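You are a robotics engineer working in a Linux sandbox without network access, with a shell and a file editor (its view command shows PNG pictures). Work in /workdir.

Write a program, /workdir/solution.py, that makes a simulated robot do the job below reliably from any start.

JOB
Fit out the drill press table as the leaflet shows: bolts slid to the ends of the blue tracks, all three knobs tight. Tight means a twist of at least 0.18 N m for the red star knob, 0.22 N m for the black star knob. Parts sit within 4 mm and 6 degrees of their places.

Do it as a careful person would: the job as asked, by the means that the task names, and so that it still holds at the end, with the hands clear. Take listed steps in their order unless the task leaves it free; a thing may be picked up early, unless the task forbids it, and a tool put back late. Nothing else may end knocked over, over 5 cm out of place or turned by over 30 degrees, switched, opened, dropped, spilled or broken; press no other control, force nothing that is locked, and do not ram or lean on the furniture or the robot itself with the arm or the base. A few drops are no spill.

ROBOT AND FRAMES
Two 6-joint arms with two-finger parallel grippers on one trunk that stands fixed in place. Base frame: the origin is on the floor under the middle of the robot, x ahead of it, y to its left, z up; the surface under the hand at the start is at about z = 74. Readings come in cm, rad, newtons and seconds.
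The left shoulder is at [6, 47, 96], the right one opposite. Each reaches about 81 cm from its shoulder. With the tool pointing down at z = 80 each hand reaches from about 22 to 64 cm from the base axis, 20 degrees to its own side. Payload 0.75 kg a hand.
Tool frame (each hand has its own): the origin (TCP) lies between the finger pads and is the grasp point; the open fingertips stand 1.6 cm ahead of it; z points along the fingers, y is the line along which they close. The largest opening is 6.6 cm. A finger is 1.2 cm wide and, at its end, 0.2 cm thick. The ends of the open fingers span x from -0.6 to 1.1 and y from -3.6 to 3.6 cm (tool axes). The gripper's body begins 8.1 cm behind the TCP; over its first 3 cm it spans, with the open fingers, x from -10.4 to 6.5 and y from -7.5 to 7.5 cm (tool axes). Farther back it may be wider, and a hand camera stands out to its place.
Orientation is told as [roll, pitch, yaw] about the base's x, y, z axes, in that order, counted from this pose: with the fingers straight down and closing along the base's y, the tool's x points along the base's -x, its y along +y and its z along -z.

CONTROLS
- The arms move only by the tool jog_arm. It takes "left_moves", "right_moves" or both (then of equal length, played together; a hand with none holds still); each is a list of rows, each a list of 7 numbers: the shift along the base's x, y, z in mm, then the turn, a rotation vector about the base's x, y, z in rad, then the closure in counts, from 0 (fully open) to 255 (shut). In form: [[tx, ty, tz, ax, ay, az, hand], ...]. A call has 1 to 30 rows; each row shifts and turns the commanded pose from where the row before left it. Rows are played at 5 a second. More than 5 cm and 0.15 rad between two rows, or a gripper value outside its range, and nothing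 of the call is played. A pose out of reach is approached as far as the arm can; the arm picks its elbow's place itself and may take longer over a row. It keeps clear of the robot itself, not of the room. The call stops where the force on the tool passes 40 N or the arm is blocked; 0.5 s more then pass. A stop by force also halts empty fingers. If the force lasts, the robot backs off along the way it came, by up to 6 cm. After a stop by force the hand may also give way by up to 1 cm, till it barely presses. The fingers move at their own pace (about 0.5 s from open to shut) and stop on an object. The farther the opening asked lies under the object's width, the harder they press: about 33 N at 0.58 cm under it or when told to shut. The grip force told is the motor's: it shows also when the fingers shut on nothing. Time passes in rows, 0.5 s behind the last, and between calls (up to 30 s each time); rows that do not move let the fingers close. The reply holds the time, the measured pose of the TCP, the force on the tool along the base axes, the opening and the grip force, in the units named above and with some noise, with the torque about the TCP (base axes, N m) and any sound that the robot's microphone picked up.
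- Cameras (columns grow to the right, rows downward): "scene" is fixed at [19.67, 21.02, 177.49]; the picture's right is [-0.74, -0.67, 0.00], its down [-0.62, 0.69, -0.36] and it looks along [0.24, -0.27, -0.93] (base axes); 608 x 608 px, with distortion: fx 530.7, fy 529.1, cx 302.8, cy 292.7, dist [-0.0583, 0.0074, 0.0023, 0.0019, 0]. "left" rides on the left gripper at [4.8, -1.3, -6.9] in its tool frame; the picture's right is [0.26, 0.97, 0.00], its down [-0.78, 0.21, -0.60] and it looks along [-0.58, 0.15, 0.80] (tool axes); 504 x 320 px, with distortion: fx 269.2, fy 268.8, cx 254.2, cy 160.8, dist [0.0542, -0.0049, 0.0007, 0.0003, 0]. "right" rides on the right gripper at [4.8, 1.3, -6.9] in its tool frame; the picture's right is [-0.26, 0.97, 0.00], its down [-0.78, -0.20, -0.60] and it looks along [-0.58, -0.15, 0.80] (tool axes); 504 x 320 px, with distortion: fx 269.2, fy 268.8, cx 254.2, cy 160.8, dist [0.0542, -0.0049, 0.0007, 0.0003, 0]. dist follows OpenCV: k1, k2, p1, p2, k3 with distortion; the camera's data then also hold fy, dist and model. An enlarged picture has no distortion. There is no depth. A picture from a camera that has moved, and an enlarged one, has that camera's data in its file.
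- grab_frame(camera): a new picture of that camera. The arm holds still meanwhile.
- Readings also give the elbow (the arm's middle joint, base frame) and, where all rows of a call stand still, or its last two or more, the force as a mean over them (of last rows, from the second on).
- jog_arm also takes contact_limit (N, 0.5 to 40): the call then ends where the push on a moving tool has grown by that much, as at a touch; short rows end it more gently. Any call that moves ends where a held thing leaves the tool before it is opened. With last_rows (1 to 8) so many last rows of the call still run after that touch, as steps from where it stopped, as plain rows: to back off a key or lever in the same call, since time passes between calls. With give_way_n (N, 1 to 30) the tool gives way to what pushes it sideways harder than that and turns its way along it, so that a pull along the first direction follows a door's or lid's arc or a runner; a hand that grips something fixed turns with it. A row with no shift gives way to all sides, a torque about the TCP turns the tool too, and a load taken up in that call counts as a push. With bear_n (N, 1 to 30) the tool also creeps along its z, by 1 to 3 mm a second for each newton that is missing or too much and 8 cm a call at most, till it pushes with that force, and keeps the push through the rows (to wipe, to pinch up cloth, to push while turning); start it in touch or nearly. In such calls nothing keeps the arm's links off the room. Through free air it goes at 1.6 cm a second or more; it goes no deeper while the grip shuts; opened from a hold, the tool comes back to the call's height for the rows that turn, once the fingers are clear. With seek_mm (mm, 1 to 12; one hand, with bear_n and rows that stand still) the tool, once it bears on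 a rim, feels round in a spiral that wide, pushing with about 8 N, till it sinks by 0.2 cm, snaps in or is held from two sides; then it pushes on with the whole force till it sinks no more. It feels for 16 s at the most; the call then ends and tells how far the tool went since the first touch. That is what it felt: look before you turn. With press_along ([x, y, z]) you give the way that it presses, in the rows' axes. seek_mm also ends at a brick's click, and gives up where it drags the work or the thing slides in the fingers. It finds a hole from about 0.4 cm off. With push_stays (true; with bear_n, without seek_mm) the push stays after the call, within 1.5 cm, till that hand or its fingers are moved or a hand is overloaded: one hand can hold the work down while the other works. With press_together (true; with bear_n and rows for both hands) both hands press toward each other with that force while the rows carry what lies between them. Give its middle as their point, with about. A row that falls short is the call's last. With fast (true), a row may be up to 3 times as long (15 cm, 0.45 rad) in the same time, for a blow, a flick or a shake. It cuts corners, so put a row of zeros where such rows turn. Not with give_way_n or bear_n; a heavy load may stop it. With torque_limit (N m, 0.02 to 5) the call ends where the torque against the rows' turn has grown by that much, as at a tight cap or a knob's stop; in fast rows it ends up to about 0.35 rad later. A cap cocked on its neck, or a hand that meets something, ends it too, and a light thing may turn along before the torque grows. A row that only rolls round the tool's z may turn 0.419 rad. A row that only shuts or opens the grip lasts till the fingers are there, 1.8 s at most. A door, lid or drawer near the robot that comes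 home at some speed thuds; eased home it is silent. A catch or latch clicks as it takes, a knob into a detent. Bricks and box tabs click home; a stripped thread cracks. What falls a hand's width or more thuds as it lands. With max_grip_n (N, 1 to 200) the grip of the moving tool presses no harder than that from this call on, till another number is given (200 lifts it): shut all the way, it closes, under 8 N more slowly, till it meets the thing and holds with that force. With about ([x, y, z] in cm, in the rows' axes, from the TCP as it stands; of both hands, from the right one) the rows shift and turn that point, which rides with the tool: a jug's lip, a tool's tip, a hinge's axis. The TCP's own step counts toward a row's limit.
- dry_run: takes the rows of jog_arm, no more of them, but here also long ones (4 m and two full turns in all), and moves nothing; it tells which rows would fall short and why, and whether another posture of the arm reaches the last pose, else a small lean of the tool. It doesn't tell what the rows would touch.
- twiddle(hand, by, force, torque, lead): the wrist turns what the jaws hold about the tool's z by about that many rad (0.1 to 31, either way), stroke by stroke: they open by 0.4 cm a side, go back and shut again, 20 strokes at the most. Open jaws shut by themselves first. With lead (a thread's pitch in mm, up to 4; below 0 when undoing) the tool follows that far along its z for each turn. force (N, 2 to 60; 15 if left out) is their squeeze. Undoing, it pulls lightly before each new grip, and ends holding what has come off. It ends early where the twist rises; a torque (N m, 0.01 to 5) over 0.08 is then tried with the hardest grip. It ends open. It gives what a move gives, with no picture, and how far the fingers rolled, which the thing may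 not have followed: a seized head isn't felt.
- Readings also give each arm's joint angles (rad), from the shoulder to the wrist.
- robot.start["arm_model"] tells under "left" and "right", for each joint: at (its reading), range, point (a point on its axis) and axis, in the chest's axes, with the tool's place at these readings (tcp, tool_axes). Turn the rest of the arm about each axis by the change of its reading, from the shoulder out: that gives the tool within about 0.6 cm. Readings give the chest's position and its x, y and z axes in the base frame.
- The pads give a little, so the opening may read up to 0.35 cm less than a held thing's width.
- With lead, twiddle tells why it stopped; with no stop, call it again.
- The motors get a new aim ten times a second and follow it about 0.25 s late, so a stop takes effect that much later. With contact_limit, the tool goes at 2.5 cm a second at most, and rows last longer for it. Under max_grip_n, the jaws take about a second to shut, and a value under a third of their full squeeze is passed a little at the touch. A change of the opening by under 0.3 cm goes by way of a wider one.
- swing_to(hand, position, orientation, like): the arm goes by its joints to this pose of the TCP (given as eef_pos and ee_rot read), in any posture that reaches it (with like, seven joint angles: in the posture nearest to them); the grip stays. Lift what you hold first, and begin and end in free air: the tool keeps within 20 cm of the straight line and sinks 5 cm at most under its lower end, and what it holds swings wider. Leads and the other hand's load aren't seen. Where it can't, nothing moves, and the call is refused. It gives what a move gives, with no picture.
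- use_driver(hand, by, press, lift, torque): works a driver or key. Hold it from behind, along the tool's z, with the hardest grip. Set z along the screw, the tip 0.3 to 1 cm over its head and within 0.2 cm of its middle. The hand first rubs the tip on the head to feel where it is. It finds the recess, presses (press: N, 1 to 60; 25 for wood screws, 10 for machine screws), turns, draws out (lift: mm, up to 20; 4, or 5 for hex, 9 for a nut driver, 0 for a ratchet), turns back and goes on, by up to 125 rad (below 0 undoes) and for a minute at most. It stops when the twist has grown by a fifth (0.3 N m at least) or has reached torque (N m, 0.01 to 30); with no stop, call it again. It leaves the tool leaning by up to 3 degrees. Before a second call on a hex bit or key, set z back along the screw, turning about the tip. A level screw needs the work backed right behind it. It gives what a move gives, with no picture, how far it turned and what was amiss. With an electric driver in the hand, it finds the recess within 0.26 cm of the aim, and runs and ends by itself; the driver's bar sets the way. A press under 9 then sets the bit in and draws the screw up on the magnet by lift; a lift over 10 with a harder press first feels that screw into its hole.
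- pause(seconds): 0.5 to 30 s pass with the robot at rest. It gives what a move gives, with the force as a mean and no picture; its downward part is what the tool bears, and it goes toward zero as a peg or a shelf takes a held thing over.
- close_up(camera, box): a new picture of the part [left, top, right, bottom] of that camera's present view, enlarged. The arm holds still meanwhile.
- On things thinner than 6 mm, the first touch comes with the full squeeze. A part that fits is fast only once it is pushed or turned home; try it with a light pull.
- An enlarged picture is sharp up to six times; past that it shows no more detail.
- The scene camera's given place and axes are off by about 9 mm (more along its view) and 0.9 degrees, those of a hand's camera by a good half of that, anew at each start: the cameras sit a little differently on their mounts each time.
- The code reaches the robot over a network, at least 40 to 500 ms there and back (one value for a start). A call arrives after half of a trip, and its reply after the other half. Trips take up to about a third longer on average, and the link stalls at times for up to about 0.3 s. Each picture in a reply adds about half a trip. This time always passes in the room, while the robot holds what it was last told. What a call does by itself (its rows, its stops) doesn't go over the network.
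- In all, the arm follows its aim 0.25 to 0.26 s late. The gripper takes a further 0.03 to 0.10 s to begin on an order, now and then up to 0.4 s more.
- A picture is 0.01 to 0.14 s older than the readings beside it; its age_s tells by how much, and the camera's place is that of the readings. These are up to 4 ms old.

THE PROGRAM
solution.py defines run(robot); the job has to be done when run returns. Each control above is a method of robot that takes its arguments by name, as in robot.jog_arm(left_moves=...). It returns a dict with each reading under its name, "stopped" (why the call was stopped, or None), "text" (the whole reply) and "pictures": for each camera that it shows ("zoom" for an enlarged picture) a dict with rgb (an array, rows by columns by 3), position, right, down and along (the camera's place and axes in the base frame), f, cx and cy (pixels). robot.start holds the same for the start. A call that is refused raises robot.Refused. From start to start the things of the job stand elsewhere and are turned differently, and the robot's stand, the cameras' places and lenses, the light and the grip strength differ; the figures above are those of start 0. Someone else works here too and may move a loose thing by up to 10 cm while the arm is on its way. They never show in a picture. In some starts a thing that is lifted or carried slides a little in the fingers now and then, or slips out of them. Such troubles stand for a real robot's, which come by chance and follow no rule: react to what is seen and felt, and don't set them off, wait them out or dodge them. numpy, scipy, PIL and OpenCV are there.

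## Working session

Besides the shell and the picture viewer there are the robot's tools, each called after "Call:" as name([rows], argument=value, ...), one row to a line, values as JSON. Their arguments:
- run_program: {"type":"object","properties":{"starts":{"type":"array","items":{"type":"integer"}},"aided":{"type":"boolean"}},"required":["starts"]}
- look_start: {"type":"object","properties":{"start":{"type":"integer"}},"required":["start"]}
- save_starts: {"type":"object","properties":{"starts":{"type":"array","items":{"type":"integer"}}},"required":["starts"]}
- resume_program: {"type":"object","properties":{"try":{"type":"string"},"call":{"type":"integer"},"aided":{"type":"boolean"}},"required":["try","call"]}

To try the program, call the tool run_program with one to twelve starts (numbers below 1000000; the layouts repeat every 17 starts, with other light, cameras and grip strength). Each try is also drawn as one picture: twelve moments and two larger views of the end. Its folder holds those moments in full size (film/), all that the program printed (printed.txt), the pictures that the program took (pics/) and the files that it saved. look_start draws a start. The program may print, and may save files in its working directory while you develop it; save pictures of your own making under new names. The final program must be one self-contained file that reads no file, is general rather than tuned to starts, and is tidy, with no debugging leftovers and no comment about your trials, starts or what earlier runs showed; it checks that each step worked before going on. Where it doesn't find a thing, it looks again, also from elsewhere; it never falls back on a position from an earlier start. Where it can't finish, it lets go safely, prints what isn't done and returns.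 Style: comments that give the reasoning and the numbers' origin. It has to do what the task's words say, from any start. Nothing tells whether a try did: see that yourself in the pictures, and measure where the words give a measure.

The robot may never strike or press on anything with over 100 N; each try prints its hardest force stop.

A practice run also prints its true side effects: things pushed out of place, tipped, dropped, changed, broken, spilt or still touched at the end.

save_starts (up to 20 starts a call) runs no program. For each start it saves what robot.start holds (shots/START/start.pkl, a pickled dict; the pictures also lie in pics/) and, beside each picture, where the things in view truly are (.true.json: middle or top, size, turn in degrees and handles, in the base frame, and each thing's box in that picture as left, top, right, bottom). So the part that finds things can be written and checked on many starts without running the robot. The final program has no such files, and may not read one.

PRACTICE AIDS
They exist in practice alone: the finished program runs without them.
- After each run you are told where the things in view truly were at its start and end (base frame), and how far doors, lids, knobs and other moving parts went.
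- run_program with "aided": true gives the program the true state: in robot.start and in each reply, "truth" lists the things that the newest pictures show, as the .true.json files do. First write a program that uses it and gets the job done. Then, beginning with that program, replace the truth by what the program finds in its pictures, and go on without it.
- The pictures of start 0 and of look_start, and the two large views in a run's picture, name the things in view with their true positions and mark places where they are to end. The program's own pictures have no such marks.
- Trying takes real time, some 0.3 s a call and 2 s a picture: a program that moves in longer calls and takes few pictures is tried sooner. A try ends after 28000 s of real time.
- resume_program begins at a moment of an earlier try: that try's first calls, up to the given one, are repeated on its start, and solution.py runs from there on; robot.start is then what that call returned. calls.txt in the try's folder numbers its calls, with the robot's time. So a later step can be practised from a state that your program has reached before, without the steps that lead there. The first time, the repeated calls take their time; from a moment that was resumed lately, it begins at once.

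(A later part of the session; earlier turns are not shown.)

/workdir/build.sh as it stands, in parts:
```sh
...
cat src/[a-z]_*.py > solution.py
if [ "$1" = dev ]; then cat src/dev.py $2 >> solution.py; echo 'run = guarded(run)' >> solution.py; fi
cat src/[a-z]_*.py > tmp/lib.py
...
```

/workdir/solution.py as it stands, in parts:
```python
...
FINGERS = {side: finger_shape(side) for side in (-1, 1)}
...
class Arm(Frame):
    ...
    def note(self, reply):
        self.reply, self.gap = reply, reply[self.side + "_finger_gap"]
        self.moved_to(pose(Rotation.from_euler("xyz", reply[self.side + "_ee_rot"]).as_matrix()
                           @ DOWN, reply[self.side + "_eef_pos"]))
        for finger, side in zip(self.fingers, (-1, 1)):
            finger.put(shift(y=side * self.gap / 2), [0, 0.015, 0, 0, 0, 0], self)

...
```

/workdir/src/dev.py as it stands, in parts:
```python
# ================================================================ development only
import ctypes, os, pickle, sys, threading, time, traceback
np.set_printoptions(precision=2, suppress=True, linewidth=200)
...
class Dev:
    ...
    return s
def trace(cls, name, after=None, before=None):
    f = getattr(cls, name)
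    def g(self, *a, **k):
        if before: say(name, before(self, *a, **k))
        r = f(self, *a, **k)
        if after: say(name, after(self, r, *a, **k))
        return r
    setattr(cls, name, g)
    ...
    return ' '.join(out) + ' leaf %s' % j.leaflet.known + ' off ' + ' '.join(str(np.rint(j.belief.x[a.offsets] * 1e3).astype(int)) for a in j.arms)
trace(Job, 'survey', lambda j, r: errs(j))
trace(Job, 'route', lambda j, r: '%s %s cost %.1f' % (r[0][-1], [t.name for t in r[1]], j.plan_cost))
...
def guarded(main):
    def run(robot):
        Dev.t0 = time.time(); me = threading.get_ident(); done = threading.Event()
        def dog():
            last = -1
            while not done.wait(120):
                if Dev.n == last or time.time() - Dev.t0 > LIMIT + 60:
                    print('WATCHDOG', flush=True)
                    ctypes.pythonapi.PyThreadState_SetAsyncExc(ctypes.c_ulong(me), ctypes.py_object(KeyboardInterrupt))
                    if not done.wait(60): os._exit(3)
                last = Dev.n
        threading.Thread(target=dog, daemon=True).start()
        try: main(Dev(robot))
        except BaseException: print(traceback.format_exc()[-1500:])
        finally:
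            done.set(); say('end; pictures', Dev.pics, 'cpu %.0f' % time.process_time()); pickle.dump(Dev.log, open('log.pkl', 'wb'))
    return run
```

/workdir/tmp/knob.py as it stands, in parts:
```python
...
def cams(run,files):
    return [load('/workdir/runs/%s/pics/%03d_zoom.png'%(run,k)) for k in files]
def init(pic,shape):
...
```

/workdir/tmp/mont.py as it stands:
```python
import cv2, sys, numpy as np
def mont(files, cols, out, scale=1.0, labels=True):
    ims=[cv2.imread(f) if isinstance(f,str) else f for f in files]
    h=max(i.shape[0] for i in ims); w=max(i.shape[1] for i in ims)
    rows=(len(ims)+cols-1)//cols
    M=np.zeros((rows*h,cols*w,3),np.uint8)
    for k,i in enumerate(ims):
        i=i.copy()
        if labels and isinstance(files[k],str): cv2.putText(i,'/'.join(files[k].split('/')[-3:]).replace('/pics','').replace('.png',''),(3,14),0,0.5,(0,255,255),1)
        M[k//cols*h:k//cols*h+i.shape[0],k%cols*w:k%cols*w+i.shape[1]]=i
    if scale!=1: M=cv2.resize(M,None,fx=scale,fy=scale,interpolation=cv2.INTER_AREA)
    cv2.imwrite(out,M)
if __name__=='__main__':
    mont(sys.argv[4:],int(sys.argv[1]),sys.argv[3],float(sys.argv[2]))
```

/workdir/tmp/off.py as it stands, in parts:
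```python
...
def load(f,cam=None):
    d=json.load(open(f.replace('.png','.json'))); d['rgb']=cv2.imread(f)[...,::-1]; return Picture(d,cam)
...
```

View /workdir/tmp/a.png

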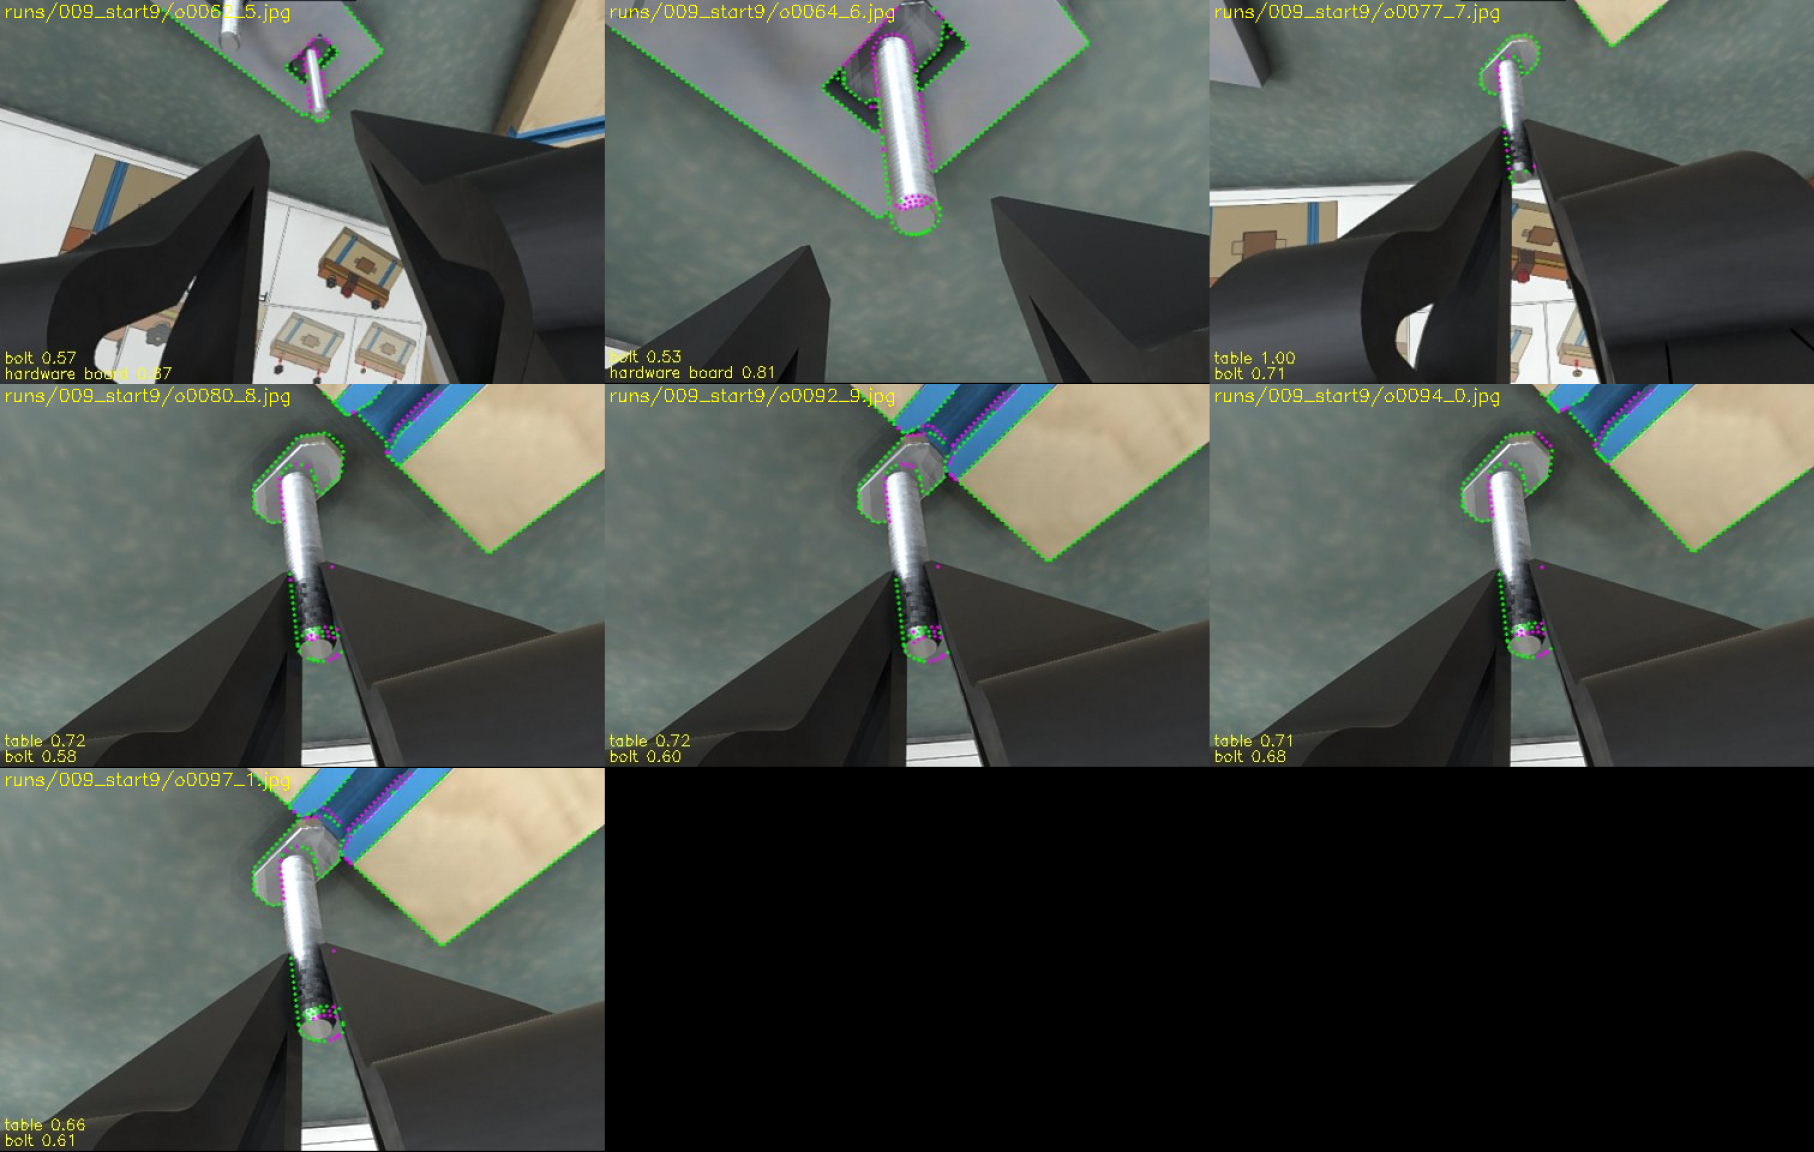

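```bash
cd /workdir; ls runs/009_start9/pics | tail -12; cat runs/009_start9/pics/081_zoom.json 2>/dev/null | head -30; head -30 runs/009_start9/calls.txt | cut -c1-150; cat tmp/mockrun.py; cat tmp/mock.py
```

```text
137_zoom.json
137_zoom.png
150_zoom.json
150_zoom.png
153_zoom.json
153_zoom.png
166_zoom.json
166_zoom.png
168_zoom.json
168_zoom.png
174_zoom.json
174_zoom.png
1 3.2 s swing_to
2 5.8 s swing_to
3 7.5 s jog_arm
4 7.8 s grab_frame
5 11.4 s jog_arm
6 11.8 s close_up
7 14.8 s jog_arm
8 16.4 s jog_arm
9 16.8 s grab_frame
10 19.9 s jog_arm
11 20.3 s close_up
12 22.9 s jog_arm
13 23.3 s grab_frame
14 26.9 s grab_frame
15 48.0 s close_up
16 49.3 s close_up
17 50.5 s close_up
18 51.8 s close_up
19 53.2 s close_up
20 54.6 s close_up
21 56.0 s close_up
22 57.6 s close_up
23 62.1 s jog_arm
24 62.4 s grab_frame
25 91.7 s jog_arm
26 92.0 s grab_frame
27 107.9 s jog_arm
28 108.2 s grab_frame
29 113.8 s jog_arm
30 114.2 s grab_frame
"""Kinematic run of the whole job with perception stubbed by the truth."""
import sys,os; os.environ['MOCK']='1'; sys.path[:0]=['/workdir','/workdir/tmp']
import numpy as np, solution as S, mock
from lay import truth
def main(n,quiet=False):
    tr=truth(n); R=mock.Mock(n)
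    def find(j,things,needed=True):
        for a in j.arms: j.park(a)
        if j.outline is None:
            o=S.Survey(S.Picture(R.start['pictures']['scene'],j.camera)).bench(); j.outline=S.apply(S.inv(j.camera.pose()),np.c_[S.rectangle(min(27,np.sort(o[:,0])[1]),88,-60,70),np.full(4,74)])
        k=0
        for t in things:
            if t.name=='leaflet': t.put(S.level(67,2,74,-np.pi/2),np.zeros(6)); continue
            key={'table':'press table','black knob':'black','red knob':'red star','fence':'cherry fence'}.get(t.name,t.name)
            g=[x for x in tr if key in x['name']]; x=g[k if key=='black' else 0]; k+=key=='black'
            t.put(S.level(*x['centre'][:2],74,np.radians(x['yaw'])),np.zeros(6))
    S.Cell.find=find; S.Cell.fit=lambda *a,**k:True; S.Picture.cover=lambda *a:None
    g=S.Arm.grip
    def grip(a,gap,force=200):
        import inspect
        f=inspect.currentframe().f_back
        g(a,f.f_locals['part'].width if gap==0 else gap,force)
    S.Arm.grip=grip
    S.run(R)
if __name__=='__main__': main(int(sys.argv[1]))
"""Kinematic mock robot: checks row limits and reach, no physics. Pictures are the start's."""
import pickle,json,numpy as np,sys
sys.path.insert(0,'/workdir/tmp')
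from lib import Chain,pose,squared,turn,turn_of,norm,inv,JOINTS,SAG,FRICTION,DOWN,TICK,Rotation,Picture
class Mock:
    class Refused(Exception): pass
    def __init__(s,n):
        s.start=pickle.load(open('/workdir/shots/%d/start.pkl'%n,'rb'))
        s.truth=json.load(open('/workdir/shots/%d/pics/000_scene.true.json'%n))['things']; s.start['truth']=s.truth
        ch=pose(squared(s.start['chest axes']),s.start['chest position']); s.t=0; s.calls=0
        s.a={}
        for k in ('left','right'):
            c=Chain(s.start['arm_model'][k],ch); q=np.array(s.start[k+'_joint angles'])[JOINTS]
            s.a[k]=dict(c=c,q=q,T=c.forward(q+SAG)[0],g=0,m=inv(c.forward(q)[0])@Picture(s.start['pictures'][k],None).read)
    def reply(s):
        s.calls+=1
        if s.calls>20000: raise KeyboardInterrupt('too many calls')
        r=dict(t=s.t,stopped=None,text='',truth=s.truth)
        for k,a in s.a.items():
            q=np.round(a['q']/TICK)*TICK; T=a['c'].forward(q)[0]
            r[k+'_eef_pos']=T[:3,3]; r[k+'_ee_rot']=Rotation.from_matrix(T[:3,:3]@DOWN).as_euler('xyz'); r[k+'_finger_gap']=6.6*(1-a['g']/255)
            r[k+'_force']=[0,0,0]; r[k+'_torque']=[0,0,0]; r[k+'_gripper_force']=0; r[k+'_joint angles']=list(np.insert(q,2,0))
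        return r
    def jog_arm(s,left_moves=None,right_moves=None,**kw):
        for k,rows in (('left',left_moves),('right',right_moves)):
            if not rows: continue
            a=s.a[k]; assert 1<=len(rows)<=30
            for r in rows:
                assert np.isfinite(r).all() and norm(np.array(r[:3]))<=50 and norm(np.array(r[3:6]))<=0.15 and 0<=r[6]<=255,r
                a['T']=pose(turn(r[3:6])@a['T'][:3,:3],a['T'][:3,3]+np.array(r[:3])/10); a['g']=r[6]
                c=a['c'].inverse(a['T']); assert norm(a['c'].forward(c)[0][:3,3]-a['T'][:3,3])<0.3,('out of reach',k,a['T'][:3,3])
                a['q']=np.clip(a['q'],c-SAG*1.2-FRICTION*.9,c-SAG*1.2+FRICTION*.9); s.t+=0.2
                assert a['c'].forward(a['q'])[0][2,3]>73.5,'in the bench'
        s.t+=0.7; return s.reply()
    def pic(s,k):
        p=dict(s.start['pictures'][k])
        if k in s.a:
            a=s.a[k]; T=a['c'].forward(np.round(a['q']/TICK)*TICK)[0]@a['m']; p.update(right=T[:3,0],down=T[:3,1],along=T[:3,2],position=T[:3,3])
        s.t+=0.2; s.calls+=1; return p
    def grab_frame(s,camera): return dict(text='',pictures={camera:s.pic(camera)})
    def close_up(s,camera,box): return dict(text='',pictures={'zoom':s.pic(camera)})
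    def swing_to(s,hand,position,orientation,like=None):
        a=s.a[hand]; a['T']=pose(Rotation.from_euler('xyz',orientation).as_matrix()@DOWN,position); a['q']=a['c'].inverse(a['T']); return s.reply()
    def pause(s,seconds): s.t+=seconds; return s.reply()
    def twiddle(s,hand,**kw): s.a[hand]['g']=0; return s.reply()
```

```bash
cd /workdir; python3 tmp/mont.py 3 1.2 tmp/a.png $(ls runs/009_start5/o*.jpg | awk -F'o0' '$2+0>=92' | head -9)
```

```text
(no output)
```

View /workdir/tmp/a.png

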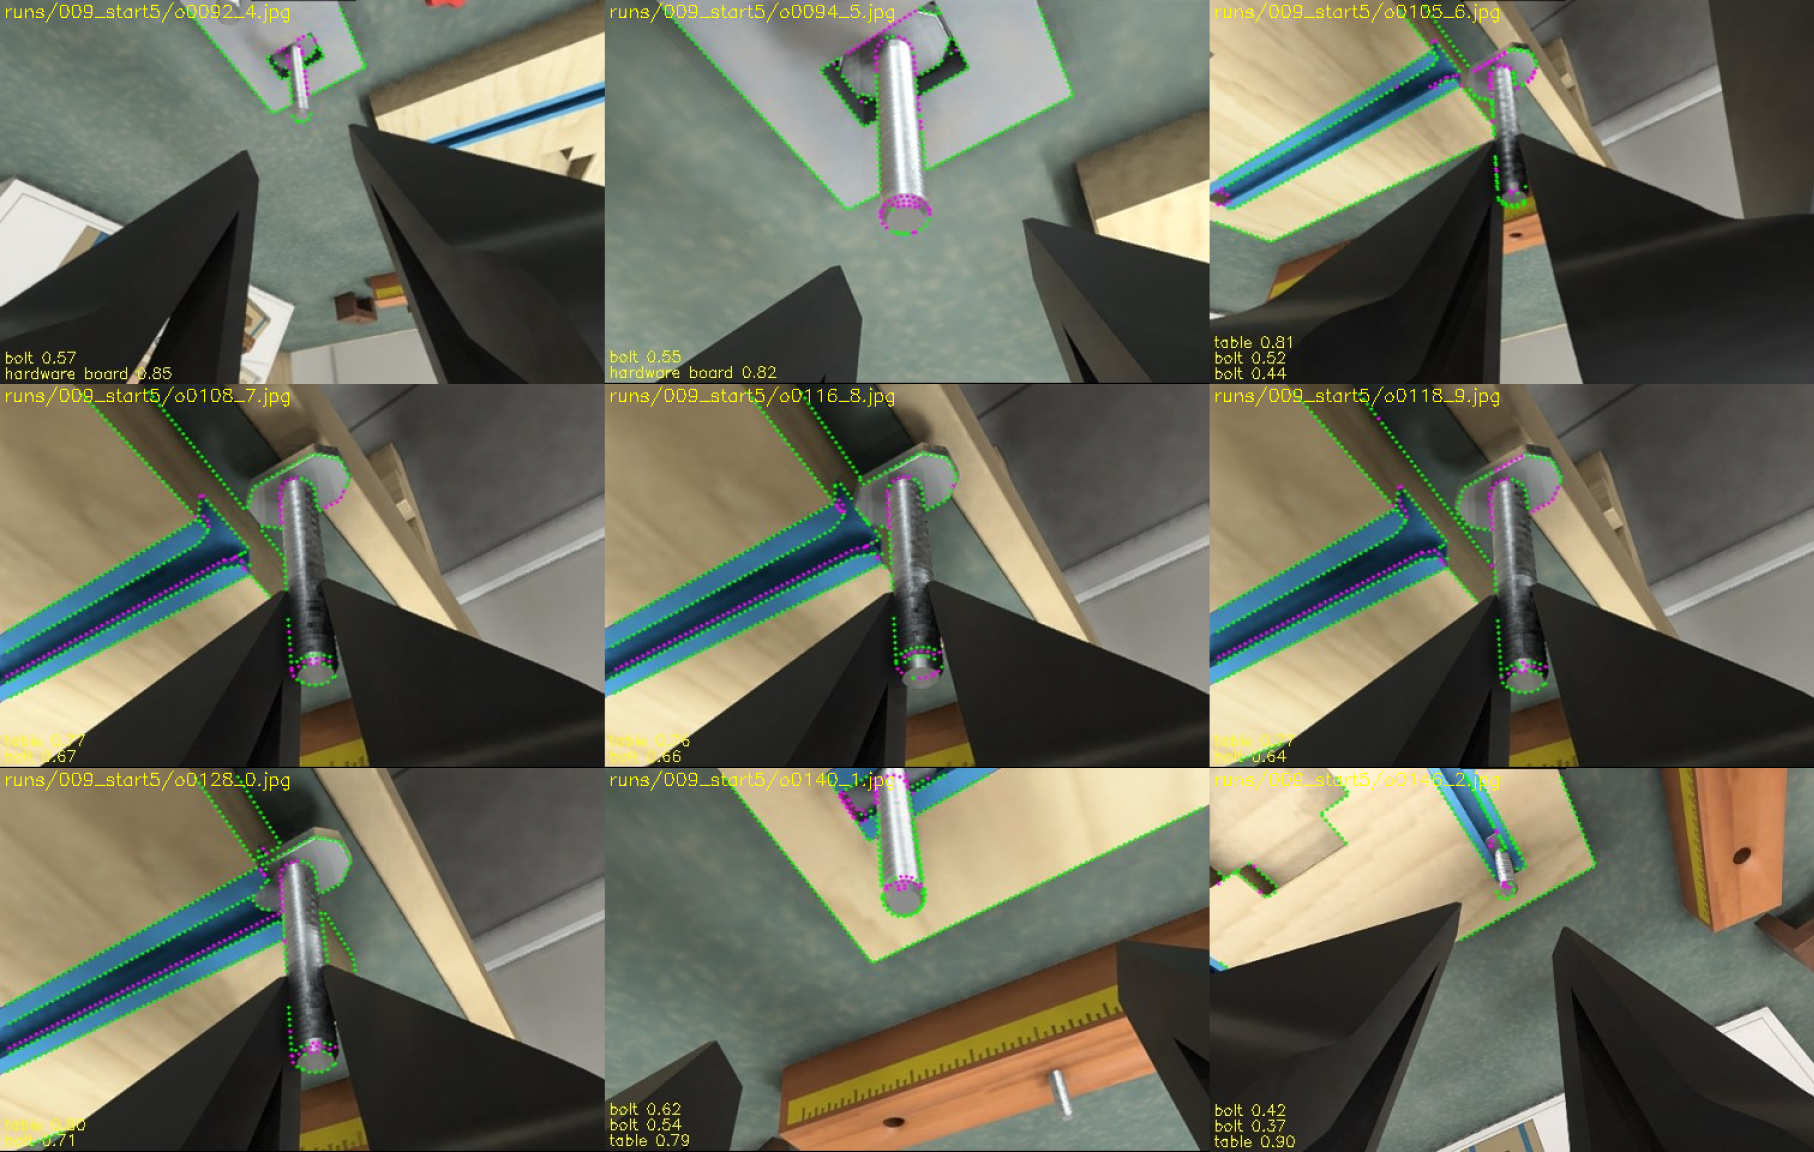

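```bash
cd /workdir; ls runs/009_start9/pics/*.png | wc -l; ls runs/009_start9/pics/*.png | xargs -n1 basename | tr '\n' ' '; cat runs/009_start9/pics/174_zoom.json; python3 - <<'E'
import pickle
L=pickle.load(open('/workdir/runs/009_start9/log.pkl','rb'))
print(L[0][2].keys()); print(L[3][0],L[3][2].keys()); print(L[4][0],L[4][2].keys()); print(L[4][2].get('truth',[0])[:1]); print(L[80][2].get('truth'))
E
```

```text
42
000_left.png 000_right.png 000_scene.png 005_left.png 008_zoom.png 011_right.png 014_zoom.png 017_scene.png 018_scene.png 019_zoom.png 021_zoom.png 022_zoom.png 023_zoom.png 024_zoom.png 025_zoom.png 027_zoom.png 028_zoom.png 031_left.png 034_left.png 037_left.png 040_left.png 043_left.png 049_right.png 052_right.png 056_right.png 058_zoom.png 077_right.png 081_right.png 083_zoom.png 098_right.png 101_zoom.png 114_zoom.png 116_zoom.png 120_zoom.png 122_zoom.png 135_zoom.png 137_zoom.png 150_zoom.png 153_zoom.png 166_zoom.png 168_zoom.png 174_zoom.png {"position": [45.64, -5.57, 85.35], "right": [-0.2058, 0.9761, 0.0698], "down": [0.6165, 0.0738, 0.7839], "along": [0.76, 0.2044, -0.617], "f": 406.4, "cx": 254.5, "cy": 238.7, "age_s": 0.11}dict_keys(['stopped', 't', 'left_eef_pos', 'left_ee_rot', 'left_force', 'left_torque', 'left_finger_gap', 'left_gripper_force', 'left_joint angles', 'left_elbow', 'right_eef_pos', 'right_ee_rot', 'right_force', 'right_torque', 'right_finger_gap', 'right_gripper_force', 'right_joint angles', 'right_elbow', 'chest position', 'chest axes', 'truth', 'arm_model'])
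jog_arm dict_keys(['stopped', 't', 'left_eef_pos', 'left_ee_rot', 'left_force', 'left_mean force', 'left_torque', 'left_finger_gap', 'left_gripper_force', 'left_joint angles', 'left_elbow', 'right_eef_pos', 'right_ee_rot', 'right_force', 'right_mean force', 'right_torque', 'right_finger_gap', 'right_gripper_force', 'right_joint angles', 'right_elbow', "left joints allow a turn about the tool's z of", 'chest position', 'chest axes', 'truth'])
grab_frame dict_keys(['stopped', 'taken', 'truth'])
[{'name': 'drill press table', 'centre': [45.0, 3.9, 75.2], 'size': [28.0, 19.0, 2.4], 'yaw': 58.0, 'tilt': 0, 'foot_top_z': [74.0, 76.4]}]
[{'name': 'drill press table', 'centre': [37.6, -6.7, 75.2], 'size': [28.0, 19.0, 2.4], 'yaw': 58.0, 'tilt': 0, 'foot_top_z': [74.0, 76.4]}, {'name': 'square insert', 'centre': [32.8, 25.8, 74.7], 'size': [5.6, 5.6, 1.4], 'yaw': 72.0, 'tilt': 0, 'foot_top_z': [74.0, 75.4]}, {'name': 'cherry fence', 'centre': [53.4, 27.5, 76.8], 'size': [28.0, 4.0, 5.6], 'yaw': -5.0, 'tilt': 0, 'foot_top_z': [74.0, 79.6]}, {'name': 'stop block', 'centre': [55.0, 41.9, 75.9], 'size': [3.6, 6.4, 3.8], 'yaw': 5.0, 'tilt': 0, 'foot_top_z': [74.0, 77.8]}, {'name': 'track bolt', 'centre': [52.7, -4.8, 77.4], 'size': [1.3, 2.4, 5.4], 'yaw': -126.0, 'tilt': 3, 'foot_top_z': [74.7, 80.2]}, {'name': 'red star knob', 'centre': [39.0, -27.3, 75.1], 'size': [3.0, 2.8, 2.2], 'yaw': -67.0, 'tilt': 0, 'foot_top_z': [74.0, 76.2]}, {'name': 'black star knob', 'centre': [45.9, -29.6, 75.1], 'size': [4.0, 3.7, 2.2], 'yaw': -5.0, 'tilt': 0, 'foot_top_z': [74.0, 76.2]}, {'name': 'hardware board', 'centre': [55.7, -26.0, 75.1], 'size': [20.0, 6.0, 2.2], 'yaw': -91.0, 'tilt': 0, 'foot_top_z': [74.0, 76.2]}, {'name': 'fence leaflet', 'centre': [76.5, -8.0, 87.3], 'size': [42.0, 19.3, 26.5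], 'yaw': -80.0, 'tilt': 0, 'foot_top_z': [74.0, 100.5]}]
```

```bash
cd /workdir; python3 - <<'E'
s=open('src/dev.py').read()
s=s.replace("import ctypes, os, pickle, sys, threading, time, traceback","import ctypes, gzip, os, pickle, sys, threading, time, traceback, types")
s=s.replace("def trace(cls, name, after=None, before=None):\n    f = getattr(cls, name)\n    def g(self, *a, **k):\n",
'''def named_shapes():
    return {**{k: v for k, v in globals().items() if isinstance(v, Shape)}}
def register():
    m = types.ModuleType('solution'); m.__dict__.update(globals()); sys.modules['solution'] = m
    for v in list(globals().values()):
        if isinstance(v, type) and v.__module__ == __name__: v.__module__ = 'solution'
def snap(job, name, a, k):
    if os.environ.get('MOCK') or os.environ.get('NOSNAP'): return
    names = {id(v): n for n, v in named_shapes().items()}
    class P(pickle.Pickler):
        def persistent_id(s, o):
            if isinstance(o, Shape): return ('shape', names.get(id(o)))
            if isinstance(o, Dev): return ('robot',)
            if isinstance(o, dict) and 'stopped' in o: return ('reply', {k: v for k, v in o.items() if k not in ('pictures', 'arm_model')})
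            if isinstance(o, np.ndarray) and o.ndim == 3 and o.size > 300000: return ('rgb', getattr(o, 'shape'))
    with gzip.open('s%04d_%s.pkl' % (Dev.n, name), 'wb', 1) as f: P(f).dump((job, name, a, k, Dev.n, Dev.pics))
def unsnap(path, robot):
    class U(pickle.Unpickler):
        def persistent_load(s, p):
            return named_shapes().get(p[1]) if p[0] == 'shape' else robot if p[0] == 'robot' else p[1] if p[0] == 'reply' else None
        def find_class(s, module, name):
            return globals()[name] if module == 'solution' else super().find_class(module, name)
    job, name, a, k, Dev.n, Dev.pics = U(gzip.open(path)).load()
    for arm in job.arms: arm.note(arm.reply) if 0 else refresh(arm)
    return job, name, a, k
def refresh(arm):
    for f, side in zip(getattr(arm, 'fingers', []), (-1, 1)): f.shape = FINGERS[side]
    if hasattr(arm, 'jaws'): arm.jaws.shape = jaws_shape(arm.gap)
def trace(cls, name, after=None, before=None):
    f = getattr(cls, name)
    def g(self, *a, **k):
        if not any(isinstance(x, Picture) for x in a): snap(self, name, a, k)
''')
s=s.replace("trace(Job, 'survey'","trace(Job, 'calibrate'); trace(Job, 'visit')\nfor _n in ('fit_bolt', 'fit_plain', 'fit_knob', 'place_table'): trace(Job, _n)\ntrace(Job, 'survey'")
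s=s.replace("        Dev.t0 = time.time(); me","        register(); Dev.t0 = time.time(); me")
open('src/dev.py','w').write(s)
E
cat > tmp/replay.py <<'E'
"""A robot that serves a run's logged replies, from any call on."""
import pickle,json,glob,os,sys,numpy as np
from PIL import Image
def picture(f):
    d=json.load(open(f[:-4]+'.json')); d['rgb']=np.array(Image.open(f).convert('RGB')); return d
class End(BaseException): pass
class Replay:
    class Refused(Exception): pass
    def __init__(s,run,at=0):
        s.dir=glob.glob('/workdir/runs/%s'%run)[0]; s.log=pickle.load(open(s.dir+'/log.pkl','rb')); s.i=at
        fs=sorted(glob.glob(s.dir+'/pics/*.png'),key=lambda f:int(os.path.basename(f).split('_')[0]))
        s.start=dict(s.log[0][2],text='',pictures={k:picture(s.dir+'/pics/000_%s.png'%k) for k in ('left','right','scene')})
        s.files=dict(zip([i for i,l in enumerate(s.log) if l[0] in ('grab_frame','close_up')],fs[3:]))
    def __getattr__(s,name):
        def call(**kw):
            if name in ('grab_frame','close_up'):
                nxt=[i for i in s.files if i>s.i]
                if not nxt: raise End()
                s.i=nxt[0]; return dict(s.log[s.i][2],text='',pictures={'zoom' if name=='close_up' else kw['camera']:picture(s.files[s.i])})
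            if s.i+1>=len(s.log): raise End()
            if s.i+1 not in s.files: s.i+=1
            j=s.i
            while j in s.files: j-=1
            return dict(s.log[j][2],text='')
        return call
if __name__=='__main__':
    run=sys.argv[1]; R=Replay(run); src=open(R.dir+'/solution.py').read().split('# ================================================================ development only')[0]
    os.chdir(R.dir); g={'__name__':'sol'}; exec(src+open('/workdir/src/dev.py').read().replace("pickle.dump(Dev.log, open('log.pkl', 'wb'))","pass"),g); g['guarded'](g['run'])(R)
E
(python3 tmp/replay.py 009_start9 > tmp/r9.txt 2>&1 &  python3 tmp/replay.py 009_start5 > tmp/r5.txt 2>&1; wait); tail -22 tmp/r5.txt | cut -c1-170 | head -8; ls runs/009_start9/s*pkl | wc -l; du -sh runs/009_start9; python3 tmp/replay.py 009_start7 | tail -1;  python3 tmp/replay.py 009_start1 | tail -1
```

```text
Traceback (most recent call last):
  File "<string>", line 1951, in run
  File "<string>", line 1825, in run
  File "<string>", line 1815, in do
  File "<string>", line 1915, in g
  File "<string>", line 1899, in snap
  File "<string>", line 1897, in persistent_id
RecursionError: maximum recursion depth exceeded while calling a Python object
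1
16M	runs/009_start9
[0 t0 r0] end; pictures 0 cpu 1
[0 t0 r0] end; pictures 0 cpu 1
```

```bash
cd /workdir; python3 - <<'E'
from PIL import Image
fs=[('009_start9','083_zoom',(170,0,340,210)),('009_start9','101_zoom',(170,20,340,230)),('009_start5',None,None)]
import glob
p5=sorted(glob.glob('runs/009_start5/pics/*zoom.png'))
print([f[-12:] for f in p5])
ims=[Image.open('runs/009_start9/pics/083_zoom.png').crop((170,0,340,240)),Image.open('runs/009_start9/pics/101_zoom.png').crop((170,20,340,260))]
ims+=[Image.open(p5[k]).crop((170,20,340,260)) for k in (-9,-8)]
W=Image.new('RGB',(170*3*4,240*3))
for i,im in enumerate(ims): W.paste(im.resize((510,720),Image.LANCZOS),(510*i,0))
W.save('tmp/b.png')
E
```

```text
['008_zoom.png', '014_zoom.png', '018_zoom.png', '020_zoom.png', '021_zoom.png', '022_zoom.png', '023_zoom.png', '024_zoom.png', '026_zoom.png', '027_zoom.png', '028_zoom.png', '032_zoom.png', '033_zoom.png', '034_zoom.png', '035_zoom.png', '039_zoom.png', '061_zoom.png', '073_zoom.png', '080_zoom.png', '084_zoom.png', '090_zoom.png', '116_zoom.png', '132_zoom.png', '140_zoom.png', '143_zoom.png', '154_zoom.png', '167_zoom.png', '175_zoom.png', '176_zoom.png', '178_zoom.png', '179_zoom.png']
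```

View /workdir/tmp/b.png

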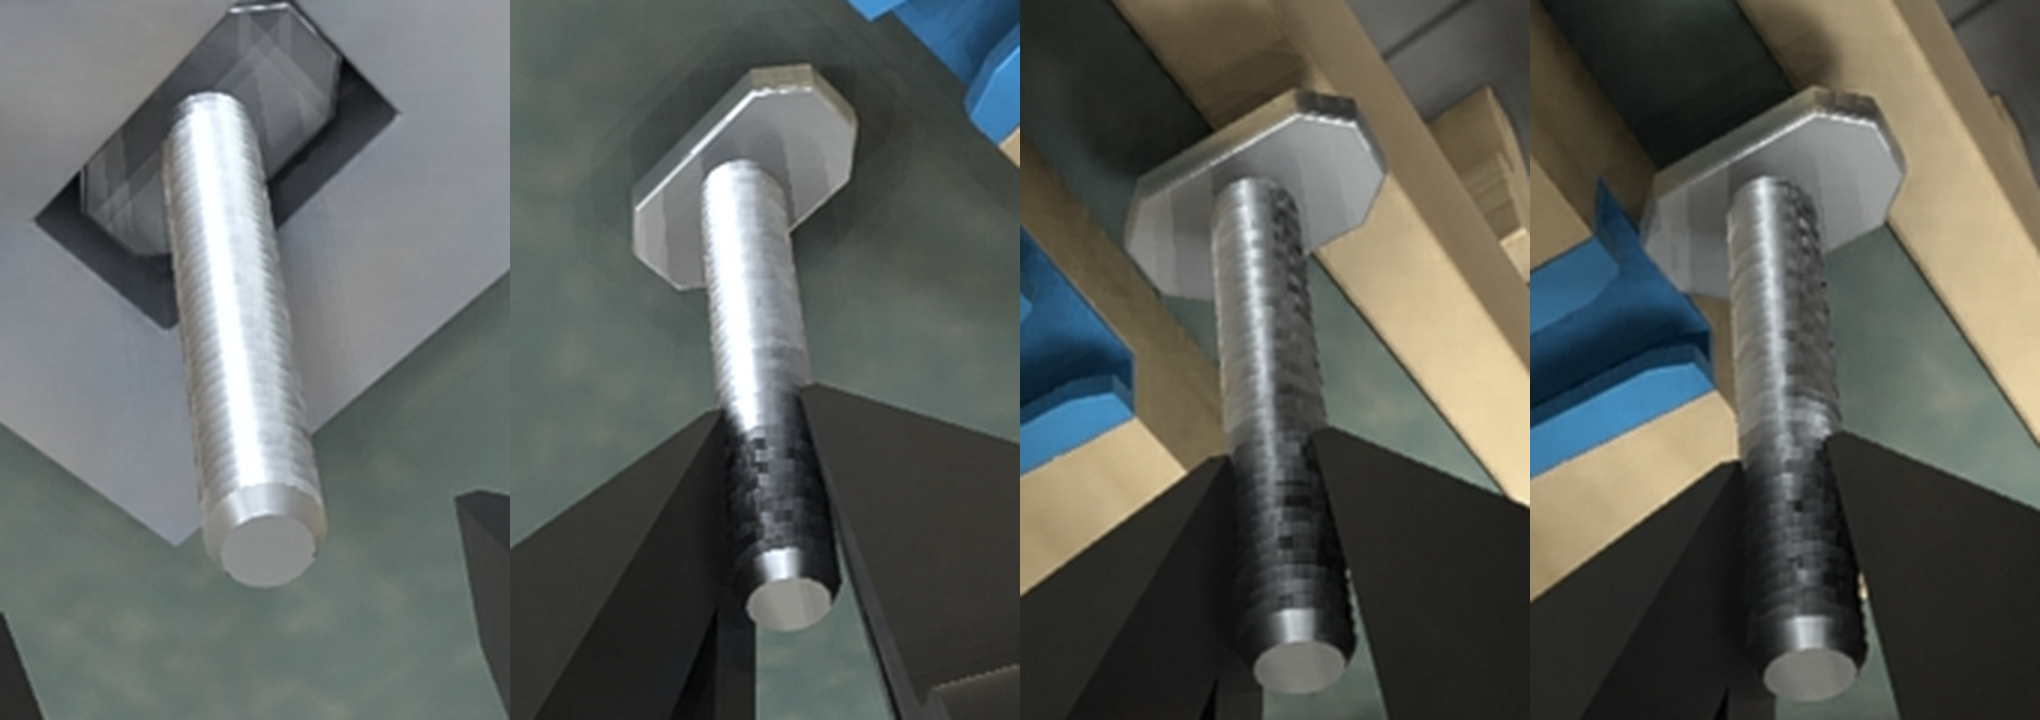

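```bash
cd /workdir; python3 - <<'E'
s=open('src/dev.py').read()
s=s.replace("return ('reply', {k: v for k, v in o.items() if k not in ('pictures', 'arm_model')})","return ('reply', pickle.dumps({k: v for k, v in o.items() if k not in ('pictures', 'arm_model')}))")
s=s.replace("p[1] if p[0] == 'reply'","pickle.loads(p[1]) if p[0] == 'reply'")
open('src/dev.py','w').write(s)
E
(python3 tmp/replay.py 009_start9 > tmp/r9.txt 2>&1 &  python3 tmp/replay.py 009_start5 > tmp/r5.txt 2>&1; wait); grep -a watch tmp/r5.txt tmp/r9.txt | cut -c1-170 | head -12; ls runs/009_start9/s*pkl | wc -l; du -sh runs/009_start9; python3 tmp/replay.py 009_start7 | tail -1;  python3 tmp/replay.py 009_start1 | tail -1
python3 - <<'E'
import pickle,numpy as np
np.set_printoptions(precision=2,suppress=True,linewidth=200)
L=pickle.load(open('/workdir/runs/009_start5/log.pkl','rb'))
for i in range(30,38):
    n,kw,r=L[i]
    if n=='jog_arm':
        print(i,list(kw),len(kw.get('left_moves',[])),r['left_eef_pos'],r['left_ee_rot'],r['left_force'],r['left_joint angles'])
print(np.array(L[35][1]['left_moves'])[:8])
E
```

```text
tmp/r5.txt:[55 t124 r96] watch miss [-0.22 -0.01  3.79] [ 2.  3. -1.] hand [ 0.13 -0.01 -0.1 ] F [-0.  0.  5.]  true-bel [0.28 0.26 0.01] y0 tilt 1
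tmp/r5.txt:[57 t127 r98] watch miss [0.02 0.02 0.59] [-0. -0. -1.] hand [ 0.11 -0.02 -0.06] F [2. 1. 6.]  true-bel [0.33 0.24 0.01] y-0 tilt 3
tmp/r5.txt:[63 t134 r100] watch miss [-0.09 -0.   -0.04] [-0.  0. -0.] hand [ 0.1  -0.02 -0.06] F [2. 2. 8.]  true-bel [0.27 0.21 0.03] y0 tilt 2
tmp/r9.txt:[77 t229 r166] watch miss [-0.38 -0.8   4.39] [-2. -1.  3.] hand [ 0.37  0.17 -0.78] F [5. 4. 5.]  true-bel [ 0.36 -0.28 -0.56] y-4 tilt 0
tmp/r9.txt:[80 t234 r167] watch miss [-0.11 -0.37 -0.38] [ 0.  0. -1.] hand [ 0.43  0.19 -0.82] F [24. 22. -5.]  true-bel [ 0.32 -0.34 -0.59] y-3 tilt 3
tmp/r9.txt:[92 t250 r168] watch miss [0.18 0.6  0.06] [-1. -1. -1.] hand [ 0.52  0.21 -0.92] F [22. 19. -6.]  true-bel [ 0.42 -0.41 -0.63] y-2 tilt 2
tmp/r9.txt:[94 t253 r169] watch miss [-0.12 -0.41 -0.27] [-0. -0.  0.] hand [ 0.51  0.21 -0.89] F [-22. -21.   2.]  true-bel [ 0.4  -0.39 -0.6 ] y-2 tilt 3
tmp/r9.txt:[106 t259 r170] watch miss [0.17 0.61 0.05] [-0. -1. -1.] hand [ 0.57  0.22 -0.97] F [16. 12. -7.]  true-bel [ 0.45 -0.4  -0.62] y-2 tilt 3
tmp/r9.txt:[108 t262 r172] watch miss [-0.13 -0.31 -0.44] [ 0. -0. -0.] hand [ 0.58  0.22 -0.92] F [-23. -21.   1.]  true-bel [ 0.36 -0.4  -0.63] y-2 tilt 4
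tmp/r9.txt:[120 t278 r173] watch miss [-0.01  0.62  0.38] [-0.  0. -0.] hand [ 0.55  0.23 -0.97] F [26. 24. -6.]  true-bel [ 0.44 -0.38 -0.65] y-2 tilt 3
tmp/r9.txt:[122 t281 r174] watch miss [-0.21 -0.35 -0.31] [0. 1. 0.] hand [ 0.51  0.23 -0.93] F [-22. -22.   2.]  true-bel [ 0.4  -0.35 -0.67] y-2 tilt 4
tmp/r9.txt:[134 t299 r176] watch miss [-0.19  0.62 -0.25] [-0.  0. -0.] hand [ 0.57  0.24 -0.99] F [27. 23. -5.]  true-bel [ 0.44 -0.48 -0.72] y-2 tilt 4
28
19M	runs/009_start9
[17 t28 r10] end; pictures 6 cpu 15
[17 t42 r28] end; pictures 6 cpu 35
30 ['left_moves'] 10 [24.77, 23.62, 97.95] [-0.005, 0.148, -0.901] [-0.6, 2.0, 2.3] [0.892, -0.058, 0.0, 1.918, 0.003, 1.431, -0.009]
33 ['left_moves'] 16 [45.5, 7.35, 94.84] [0.019, 0.04, -0.785] [-25.6, 25.4, -8.2] [0.794, 0.897, 0.0, 0.513, -0.019, 1.77, 0.003]
35 ['left_moves'] 16 [45.29, 7.87, 95.0] [0.017, 0.038, -0.782] [-24.4, 25.6, -8.3] [0.789, 0.85, 0.0, 0.6, -0.016, 1.731, 0.003]
36 ['left_moves'] 15 [35.56, 22.67, 95.24] [0.005, 0.002, -0.693] [14.0, -12.9, 2.0] [0.691, 0.136, 0.0, 1.765, -0.005, 1.244, -0.002]
[[-0.    0.   -0.   -0.    0.   -0.    0.  ]
 [-2.85 -0.83 16.26 -0.02 -0.02 -0.01  0.  ]
 [-1.8   9.61  3.74 -0.   -0.    0.01  0.  ]
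 [-3.29 10.81  2.85 -0.   -0.    0.01  0.  ]
 [-4.79 11.94  1.91 -0.   -0.    0.01  0.  ]
 [-6.27 12.99  0.93 -0.   -0.    0.01  0.  ]
 [-7.74 13.95 -0.09 -0.   -0.    0.01  0.  ]
 [-9.19 14.82 -1.15 -0.   -0.    0.01  0.  ]]
```

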